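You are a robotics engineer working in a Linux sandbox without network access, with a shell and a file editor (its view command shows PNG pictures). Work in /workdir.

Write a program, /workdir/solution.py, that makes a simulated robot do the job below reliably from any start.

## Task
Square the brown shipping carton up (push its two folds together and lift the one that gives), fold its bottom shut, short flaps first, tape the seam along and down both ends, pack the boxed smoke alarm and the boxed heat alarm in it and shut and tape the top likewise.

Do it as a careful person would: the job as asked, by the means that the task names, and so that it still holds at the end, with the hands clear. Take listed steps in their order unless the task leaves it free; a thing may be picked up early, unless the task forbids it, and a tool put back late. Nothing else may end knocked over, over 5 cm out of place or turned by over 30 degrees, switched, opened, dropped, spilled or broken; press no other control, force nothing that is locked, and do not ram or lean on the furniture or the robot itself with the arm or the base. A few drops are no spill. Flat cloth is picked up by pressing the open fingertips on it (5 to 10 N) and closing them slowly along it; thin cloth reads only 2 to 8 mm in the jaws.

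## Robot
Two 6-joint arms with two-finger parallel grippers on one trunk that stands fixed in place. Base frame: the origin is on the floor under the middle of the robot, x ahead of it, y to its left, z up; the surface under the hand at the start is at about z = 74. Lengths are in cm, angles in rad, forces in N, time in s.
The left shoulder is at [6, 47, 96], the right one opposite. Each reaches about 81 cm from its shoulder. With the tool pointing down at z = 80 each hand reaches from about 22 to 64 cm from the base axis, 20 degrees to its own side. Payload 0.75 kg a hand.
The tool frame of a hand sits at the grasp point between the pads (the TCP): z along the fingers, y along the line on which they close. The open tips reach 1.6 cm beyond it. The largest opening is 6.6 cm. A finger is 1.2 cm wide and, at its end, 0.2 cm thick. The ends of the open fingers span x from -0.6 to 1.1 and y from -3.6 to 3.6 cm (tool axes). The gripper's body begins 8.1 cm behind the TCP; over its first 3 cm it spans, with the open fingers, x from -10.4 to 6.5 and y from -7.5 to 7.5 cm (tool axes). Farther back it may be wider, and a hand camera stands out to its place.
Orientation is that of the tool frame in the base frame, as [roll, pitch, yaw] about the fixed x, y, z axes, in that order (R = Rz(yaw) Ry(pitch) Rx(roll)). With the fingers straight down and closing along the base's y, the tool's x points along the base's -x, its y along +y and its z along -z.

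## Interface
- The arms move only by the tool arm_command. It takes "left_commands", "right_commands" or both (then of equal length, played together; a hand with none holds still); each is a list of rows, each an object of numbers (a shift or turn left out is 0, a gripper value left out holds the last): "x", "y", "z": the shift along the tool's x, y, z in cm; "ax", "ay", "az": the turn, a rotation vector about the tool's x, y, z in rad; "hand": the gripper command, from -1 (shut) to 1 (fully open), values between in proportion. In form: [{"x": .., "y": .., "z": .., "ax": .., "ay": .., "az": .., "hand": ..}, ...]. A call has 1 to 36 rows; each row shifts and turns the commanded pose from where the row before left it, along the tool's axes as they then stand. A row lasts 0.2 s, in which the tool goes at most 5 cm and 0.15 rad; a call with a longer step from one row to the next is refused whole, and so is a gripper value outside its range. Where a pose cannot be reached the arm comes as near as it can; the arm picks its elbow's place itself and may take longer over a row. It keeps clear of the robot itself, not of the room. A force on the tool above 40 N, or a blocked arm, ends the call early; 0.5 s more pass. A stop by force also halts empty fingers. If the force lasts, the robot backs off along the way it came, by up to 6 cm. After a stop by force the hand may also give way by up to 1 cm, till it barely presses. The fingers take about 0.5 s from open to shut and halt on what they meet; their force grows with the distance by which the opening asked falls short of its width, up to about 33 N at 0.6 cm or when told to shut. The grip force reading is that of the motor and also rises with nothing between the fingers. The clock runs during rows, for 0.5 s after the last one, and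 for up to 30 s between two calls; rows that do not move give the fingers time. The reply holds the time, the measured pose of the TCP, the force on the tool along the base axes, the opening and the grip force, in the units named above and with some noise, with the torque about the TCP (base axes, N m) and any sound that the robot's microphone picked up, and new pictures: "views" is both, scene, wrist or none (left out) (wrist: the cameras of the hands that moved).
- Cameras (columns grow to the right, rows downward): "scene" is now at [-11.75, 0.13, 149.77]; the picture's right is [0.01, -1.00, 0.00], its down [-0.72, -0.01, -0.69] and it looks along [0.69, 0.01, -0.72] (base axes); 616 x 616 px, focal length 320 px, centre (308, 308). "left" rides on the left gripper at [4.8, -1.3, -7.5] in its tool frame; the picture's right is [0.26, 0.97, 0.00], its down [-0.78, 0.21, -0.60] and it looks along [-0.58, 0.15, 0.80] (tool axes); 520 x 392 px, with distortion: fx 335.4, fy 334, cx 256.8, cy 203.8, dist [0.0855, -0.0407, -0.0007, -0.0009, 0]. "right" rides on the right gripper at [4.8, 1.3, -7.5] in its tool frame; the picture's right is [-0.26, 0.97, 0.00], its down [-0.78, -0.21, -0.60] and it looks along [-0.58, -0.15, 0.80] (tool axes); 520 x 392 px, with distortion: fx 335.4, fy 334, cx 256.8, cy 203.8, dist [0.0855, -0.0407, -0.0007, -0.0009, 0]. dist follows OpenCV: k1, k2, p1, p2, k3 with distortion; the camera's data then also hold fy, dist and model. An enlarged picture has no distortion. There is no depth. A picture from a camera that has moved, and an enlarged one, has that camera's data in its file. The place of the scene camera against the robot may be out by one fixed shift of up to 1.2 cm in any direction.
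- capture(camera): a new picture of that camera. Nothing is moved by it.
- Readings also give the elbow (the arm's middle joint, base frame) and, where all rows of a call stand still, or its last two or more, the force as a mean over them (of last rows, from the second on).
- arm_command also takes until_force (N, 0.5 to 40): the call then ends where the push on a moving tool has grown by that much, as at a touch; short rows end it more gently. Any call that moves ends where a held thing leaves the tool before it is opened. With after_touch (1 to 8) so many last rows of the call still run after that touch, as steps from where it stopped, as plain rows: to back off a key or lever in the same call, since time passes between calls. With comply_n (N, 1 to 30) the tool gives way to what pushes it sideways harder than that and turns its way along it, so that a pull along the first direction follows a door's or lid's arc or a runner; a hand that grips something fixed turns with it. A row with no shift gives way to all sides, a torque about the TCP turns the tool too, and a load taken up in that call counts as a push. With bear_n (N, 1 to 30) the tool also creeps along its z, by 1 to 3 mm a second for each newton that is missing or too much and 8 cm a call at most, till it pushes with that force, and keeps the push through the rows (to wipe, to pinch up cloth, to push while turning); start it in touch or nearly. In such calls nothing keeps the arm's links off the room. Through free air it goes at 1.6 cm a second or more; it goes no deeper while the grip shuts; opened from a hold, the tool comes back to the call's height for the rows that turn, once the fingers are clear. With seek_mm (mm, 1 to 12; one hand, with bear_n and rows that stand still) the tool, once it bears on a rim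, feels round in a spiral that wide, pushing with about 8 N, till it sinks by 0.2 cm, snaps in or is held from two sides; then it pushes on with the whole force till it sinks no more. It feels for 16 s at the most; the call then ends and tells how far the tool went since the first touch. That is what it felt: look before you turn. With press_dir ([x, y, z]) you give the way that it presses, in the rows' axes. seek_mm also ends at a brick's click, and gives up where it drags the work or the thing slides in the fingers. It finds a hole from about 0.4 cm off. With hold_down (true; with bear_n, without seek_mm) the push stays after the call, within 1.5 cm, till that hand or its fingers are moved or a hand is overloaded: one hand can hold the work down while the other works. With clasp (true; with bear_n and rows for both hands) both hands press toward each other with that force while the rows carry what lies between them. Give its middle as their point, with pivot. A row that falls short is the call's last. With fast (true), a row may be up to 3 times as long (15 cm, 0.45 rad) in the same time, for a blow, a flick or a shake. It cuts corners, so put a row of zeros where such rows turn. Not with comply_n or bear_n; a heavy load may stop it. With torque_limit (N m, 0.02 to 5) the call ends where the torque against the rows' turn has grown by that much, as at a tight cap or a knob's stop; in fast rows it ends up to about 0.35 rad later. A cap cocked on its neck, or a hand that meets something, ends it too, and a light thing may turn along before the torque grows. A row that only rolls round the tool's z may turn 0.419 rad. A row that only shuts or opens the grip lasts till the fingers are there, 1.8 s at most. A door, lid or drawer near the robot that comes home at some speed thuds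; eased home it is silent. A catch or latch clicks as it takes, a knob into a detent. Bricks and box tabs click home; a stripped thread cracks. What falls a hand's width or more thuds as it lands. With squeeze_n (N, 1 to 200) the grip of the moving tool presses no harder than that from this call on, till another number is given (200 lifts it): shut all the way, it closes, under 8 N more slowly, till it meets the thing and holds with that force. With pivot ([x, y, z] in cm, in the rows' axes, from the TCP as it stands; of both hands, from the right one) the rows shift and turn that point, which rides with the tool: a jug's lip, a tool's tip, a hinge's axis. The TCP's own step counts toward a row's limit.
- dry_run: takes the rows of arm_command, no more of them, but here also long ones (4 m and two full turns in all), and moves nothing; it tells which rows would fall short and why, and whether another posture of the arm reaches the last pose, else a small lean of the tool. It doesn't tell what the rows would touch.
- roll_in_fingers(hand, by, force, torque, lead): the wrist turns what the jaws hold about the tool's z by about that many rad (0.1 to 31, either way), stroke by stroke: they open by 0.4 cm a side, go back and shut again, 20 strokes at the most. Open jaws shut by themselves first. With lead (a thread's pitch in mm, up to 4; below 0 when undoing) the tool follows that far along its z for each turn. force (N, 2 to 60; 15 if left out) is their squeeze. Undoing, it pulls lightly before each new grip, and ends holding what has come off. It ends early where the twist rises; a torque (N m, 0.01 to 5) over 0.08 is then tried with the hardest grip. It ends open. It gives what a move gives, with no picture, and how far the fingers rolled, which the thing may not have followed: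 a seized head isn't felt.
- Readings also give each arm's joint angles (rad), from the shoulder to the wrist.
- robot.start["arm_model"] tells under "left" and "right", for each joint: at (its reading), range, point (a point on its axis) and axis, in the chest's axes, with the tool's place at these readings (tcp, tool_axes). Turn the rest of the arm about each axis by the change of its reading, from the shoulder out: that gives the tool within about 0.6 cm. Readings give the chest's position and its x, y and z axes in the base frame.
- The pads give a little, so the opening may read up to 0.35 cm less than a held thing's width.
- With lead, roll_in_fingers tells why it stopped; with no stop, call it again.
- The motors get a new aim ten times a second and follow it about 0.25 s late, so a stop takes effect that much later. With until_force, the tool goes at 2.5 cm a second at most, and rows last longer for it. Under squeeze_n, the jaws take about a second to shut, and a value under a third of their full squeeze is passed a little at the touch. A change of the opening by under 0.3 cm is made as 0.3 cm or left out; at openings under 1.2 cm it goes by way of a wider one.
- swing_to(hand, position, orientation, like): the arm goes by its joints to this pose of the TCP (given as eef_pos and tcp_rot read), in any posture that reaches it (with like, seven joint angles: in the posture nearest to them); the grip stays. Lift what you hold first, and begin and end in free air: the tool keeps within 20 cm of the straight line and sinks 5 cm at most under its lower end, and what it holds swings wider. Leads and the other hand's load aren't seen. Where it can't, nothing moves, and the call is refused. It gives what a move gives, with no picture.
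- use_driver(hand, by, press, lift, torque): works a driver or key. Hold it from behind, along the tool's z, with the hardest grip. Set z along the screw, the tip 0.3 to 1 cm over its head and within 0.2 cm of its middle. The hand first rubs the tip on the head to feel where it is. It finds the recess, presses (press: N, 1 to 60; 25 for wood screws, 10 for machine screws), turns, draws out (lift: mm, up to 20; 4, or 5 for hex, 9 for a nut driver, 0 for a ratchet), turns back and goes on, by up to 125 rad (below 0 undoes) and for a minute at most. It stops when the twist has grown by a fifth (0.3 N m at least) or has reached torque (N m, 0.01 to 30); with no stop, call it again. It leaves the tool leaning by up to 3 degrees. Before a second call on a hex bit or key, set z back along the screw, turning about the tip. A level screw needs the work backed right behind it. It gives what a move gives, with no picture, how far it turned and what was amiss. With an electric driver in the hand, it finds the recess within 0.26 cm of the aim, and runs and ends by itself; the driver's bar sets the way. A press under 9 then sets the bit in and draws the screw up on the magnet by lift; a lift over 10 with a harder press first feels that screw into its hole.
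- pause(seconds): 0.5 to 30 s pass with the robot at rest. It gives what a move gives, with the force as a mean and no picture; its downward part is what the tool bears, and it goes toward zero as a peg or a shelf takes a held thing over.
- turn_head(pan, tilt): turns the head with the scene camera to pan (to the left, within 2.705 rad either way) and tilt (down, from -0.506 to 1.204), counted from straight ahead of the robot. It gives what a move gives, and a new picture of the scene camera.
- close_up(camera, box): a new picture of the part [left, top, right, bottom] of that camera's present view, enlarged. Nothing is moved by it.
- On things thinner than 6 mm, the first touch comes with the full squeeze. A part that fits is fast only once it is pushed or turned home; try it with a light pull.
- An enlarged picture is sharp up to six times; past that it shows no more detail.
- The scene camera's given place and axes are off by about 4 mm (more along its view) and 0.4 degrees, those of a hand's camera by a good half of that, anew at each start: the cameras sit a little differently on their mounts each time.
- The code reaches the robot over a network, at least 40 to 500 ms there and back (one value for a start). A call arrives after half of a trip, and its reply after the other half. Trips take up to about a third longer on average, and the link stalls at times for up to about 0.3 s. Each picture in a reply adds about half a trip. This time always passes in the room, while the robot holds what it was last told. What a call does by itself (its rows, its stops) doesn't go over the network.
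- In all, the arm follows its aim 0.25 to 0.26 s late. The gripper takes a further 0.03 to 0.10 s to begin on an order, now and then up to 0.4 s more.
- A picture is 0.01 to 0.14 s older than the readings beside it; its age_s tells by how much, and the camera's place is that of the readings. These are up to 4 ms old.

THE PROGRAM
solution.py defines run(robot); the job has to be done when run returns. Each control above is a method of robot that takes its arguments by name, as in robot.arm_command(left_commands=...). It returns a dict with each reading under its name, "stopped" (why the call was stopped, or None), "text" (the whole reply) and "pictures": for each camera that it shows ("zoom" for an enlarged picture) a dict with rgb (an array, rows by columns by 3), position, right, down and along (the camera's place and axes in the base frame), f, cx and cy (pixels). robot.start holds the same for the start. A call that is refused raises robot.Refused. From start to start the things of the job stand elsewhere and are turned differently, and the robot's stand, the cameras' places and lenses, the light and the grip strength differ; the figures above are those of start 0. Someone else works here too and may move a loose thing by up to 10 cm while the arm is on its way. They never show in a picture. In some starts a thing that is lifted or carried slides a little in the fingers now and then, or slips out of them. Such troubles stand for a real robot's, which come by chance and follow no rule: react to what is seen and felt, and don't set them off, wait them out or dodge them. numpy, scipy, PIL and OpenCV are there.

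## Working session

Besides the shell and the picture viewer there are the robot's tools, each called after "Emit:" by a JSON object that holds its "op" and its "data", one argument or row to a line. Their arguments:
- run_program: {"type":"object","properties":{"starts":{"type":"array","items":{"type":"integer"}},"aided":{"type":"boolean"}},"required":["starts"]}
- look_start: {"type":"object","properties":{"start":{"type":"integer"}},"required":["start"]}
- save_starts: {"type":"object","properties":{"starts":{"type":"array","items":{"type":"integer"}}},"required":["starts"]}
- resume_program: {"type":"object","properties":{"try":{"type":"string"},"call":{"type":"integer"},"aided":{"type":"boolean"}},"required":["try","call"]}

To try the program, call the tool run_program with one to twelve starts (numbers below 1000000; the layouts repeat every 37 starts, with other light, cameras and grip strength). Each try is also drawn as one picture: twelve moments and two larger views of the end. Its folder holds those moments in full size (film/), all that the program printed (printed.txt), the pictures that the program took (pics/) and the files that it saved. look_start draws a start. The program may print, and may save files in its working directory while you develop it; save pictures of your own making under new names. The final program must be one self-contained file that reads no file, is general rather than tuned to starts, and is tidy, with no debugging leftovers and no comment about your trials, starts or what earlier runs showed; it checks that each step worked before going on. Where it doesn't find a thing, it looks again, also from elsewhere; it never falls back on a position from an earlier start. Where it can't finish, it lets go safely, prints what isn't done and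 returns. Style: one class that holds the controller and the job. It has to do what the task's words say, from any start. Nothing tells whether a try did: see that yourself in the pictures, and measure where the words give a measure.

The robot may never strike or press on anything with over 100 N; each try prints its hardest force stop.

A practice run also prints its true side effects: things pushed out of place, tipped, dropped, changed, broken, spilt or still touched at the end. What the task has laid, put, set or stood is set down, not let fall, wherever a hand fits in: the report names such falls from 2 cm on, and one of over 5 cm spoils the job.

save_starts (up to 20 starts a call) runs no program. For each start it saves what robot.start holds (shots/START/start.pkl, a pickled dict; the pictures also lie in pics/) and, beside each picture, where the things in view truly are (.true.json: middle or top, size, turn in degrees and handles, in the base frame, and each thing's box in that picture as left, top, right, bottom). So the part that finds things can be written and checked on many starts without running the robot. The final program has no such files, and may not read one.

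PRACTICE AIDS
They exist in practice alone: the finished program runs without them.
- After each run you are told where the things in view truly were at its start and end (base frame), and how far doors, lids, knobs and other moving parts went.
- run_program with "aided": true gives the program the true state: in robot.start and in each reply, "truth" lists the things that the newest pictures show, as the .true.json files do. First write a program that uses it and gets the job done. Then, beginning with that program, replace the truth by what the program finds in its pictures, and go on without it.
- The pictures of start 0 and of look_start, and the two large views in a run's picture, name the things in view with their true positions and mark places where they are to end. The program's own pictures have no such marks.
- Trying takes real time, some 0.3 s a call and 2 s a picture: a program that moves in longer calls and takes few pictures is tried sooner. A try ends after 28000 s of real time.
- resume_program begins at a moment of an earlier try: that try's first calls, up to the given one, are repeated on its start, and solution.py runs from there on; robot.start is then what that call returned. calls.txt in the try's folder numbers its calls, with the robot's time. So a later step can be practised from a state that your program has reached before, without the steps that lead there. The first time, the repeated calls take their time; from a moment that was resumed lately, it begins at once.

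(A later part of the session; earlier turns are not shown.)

View /tmp/s263.png

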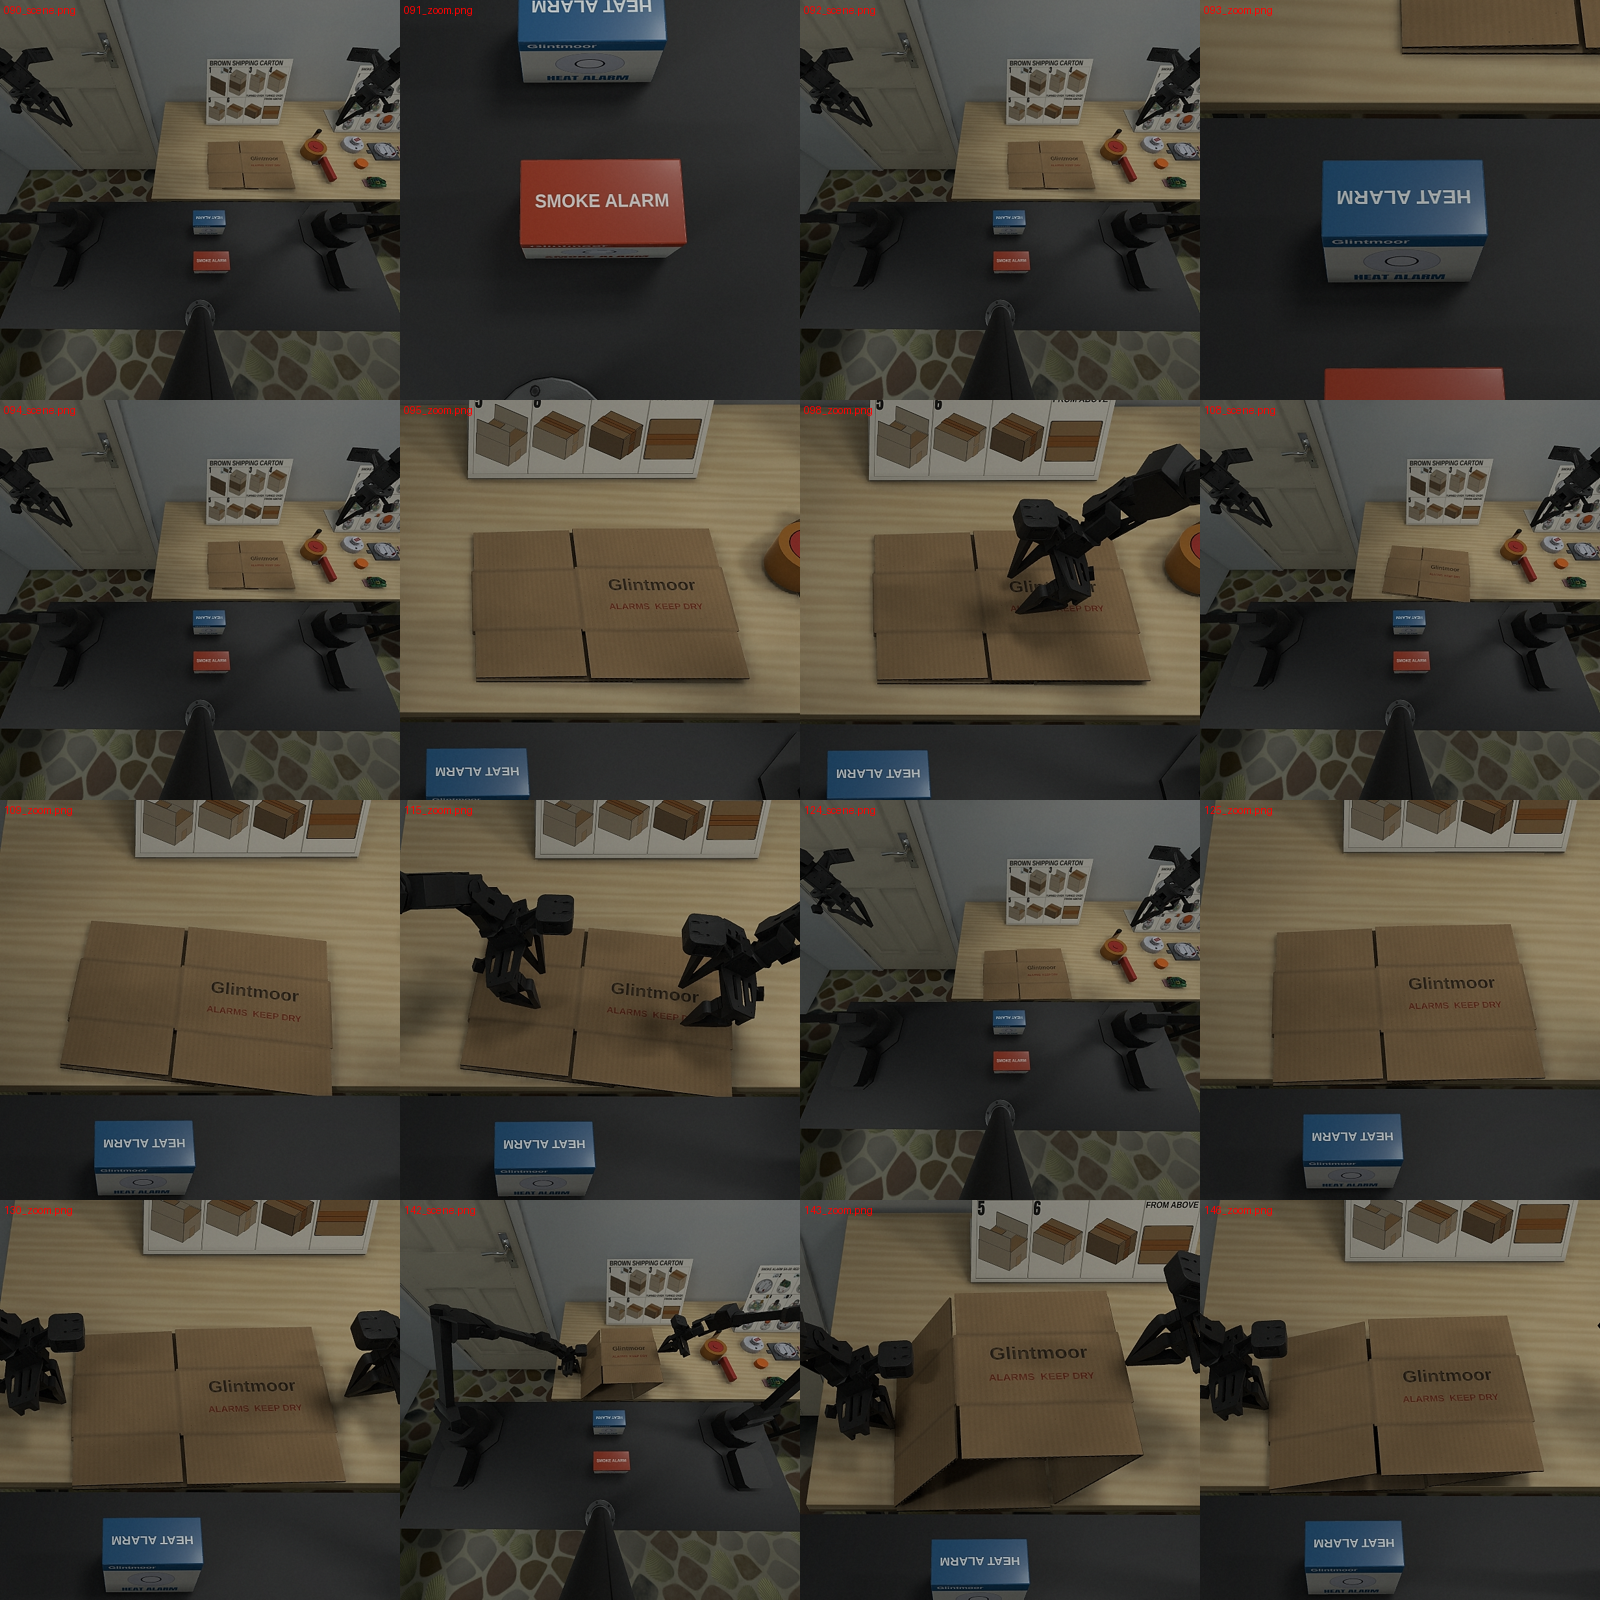

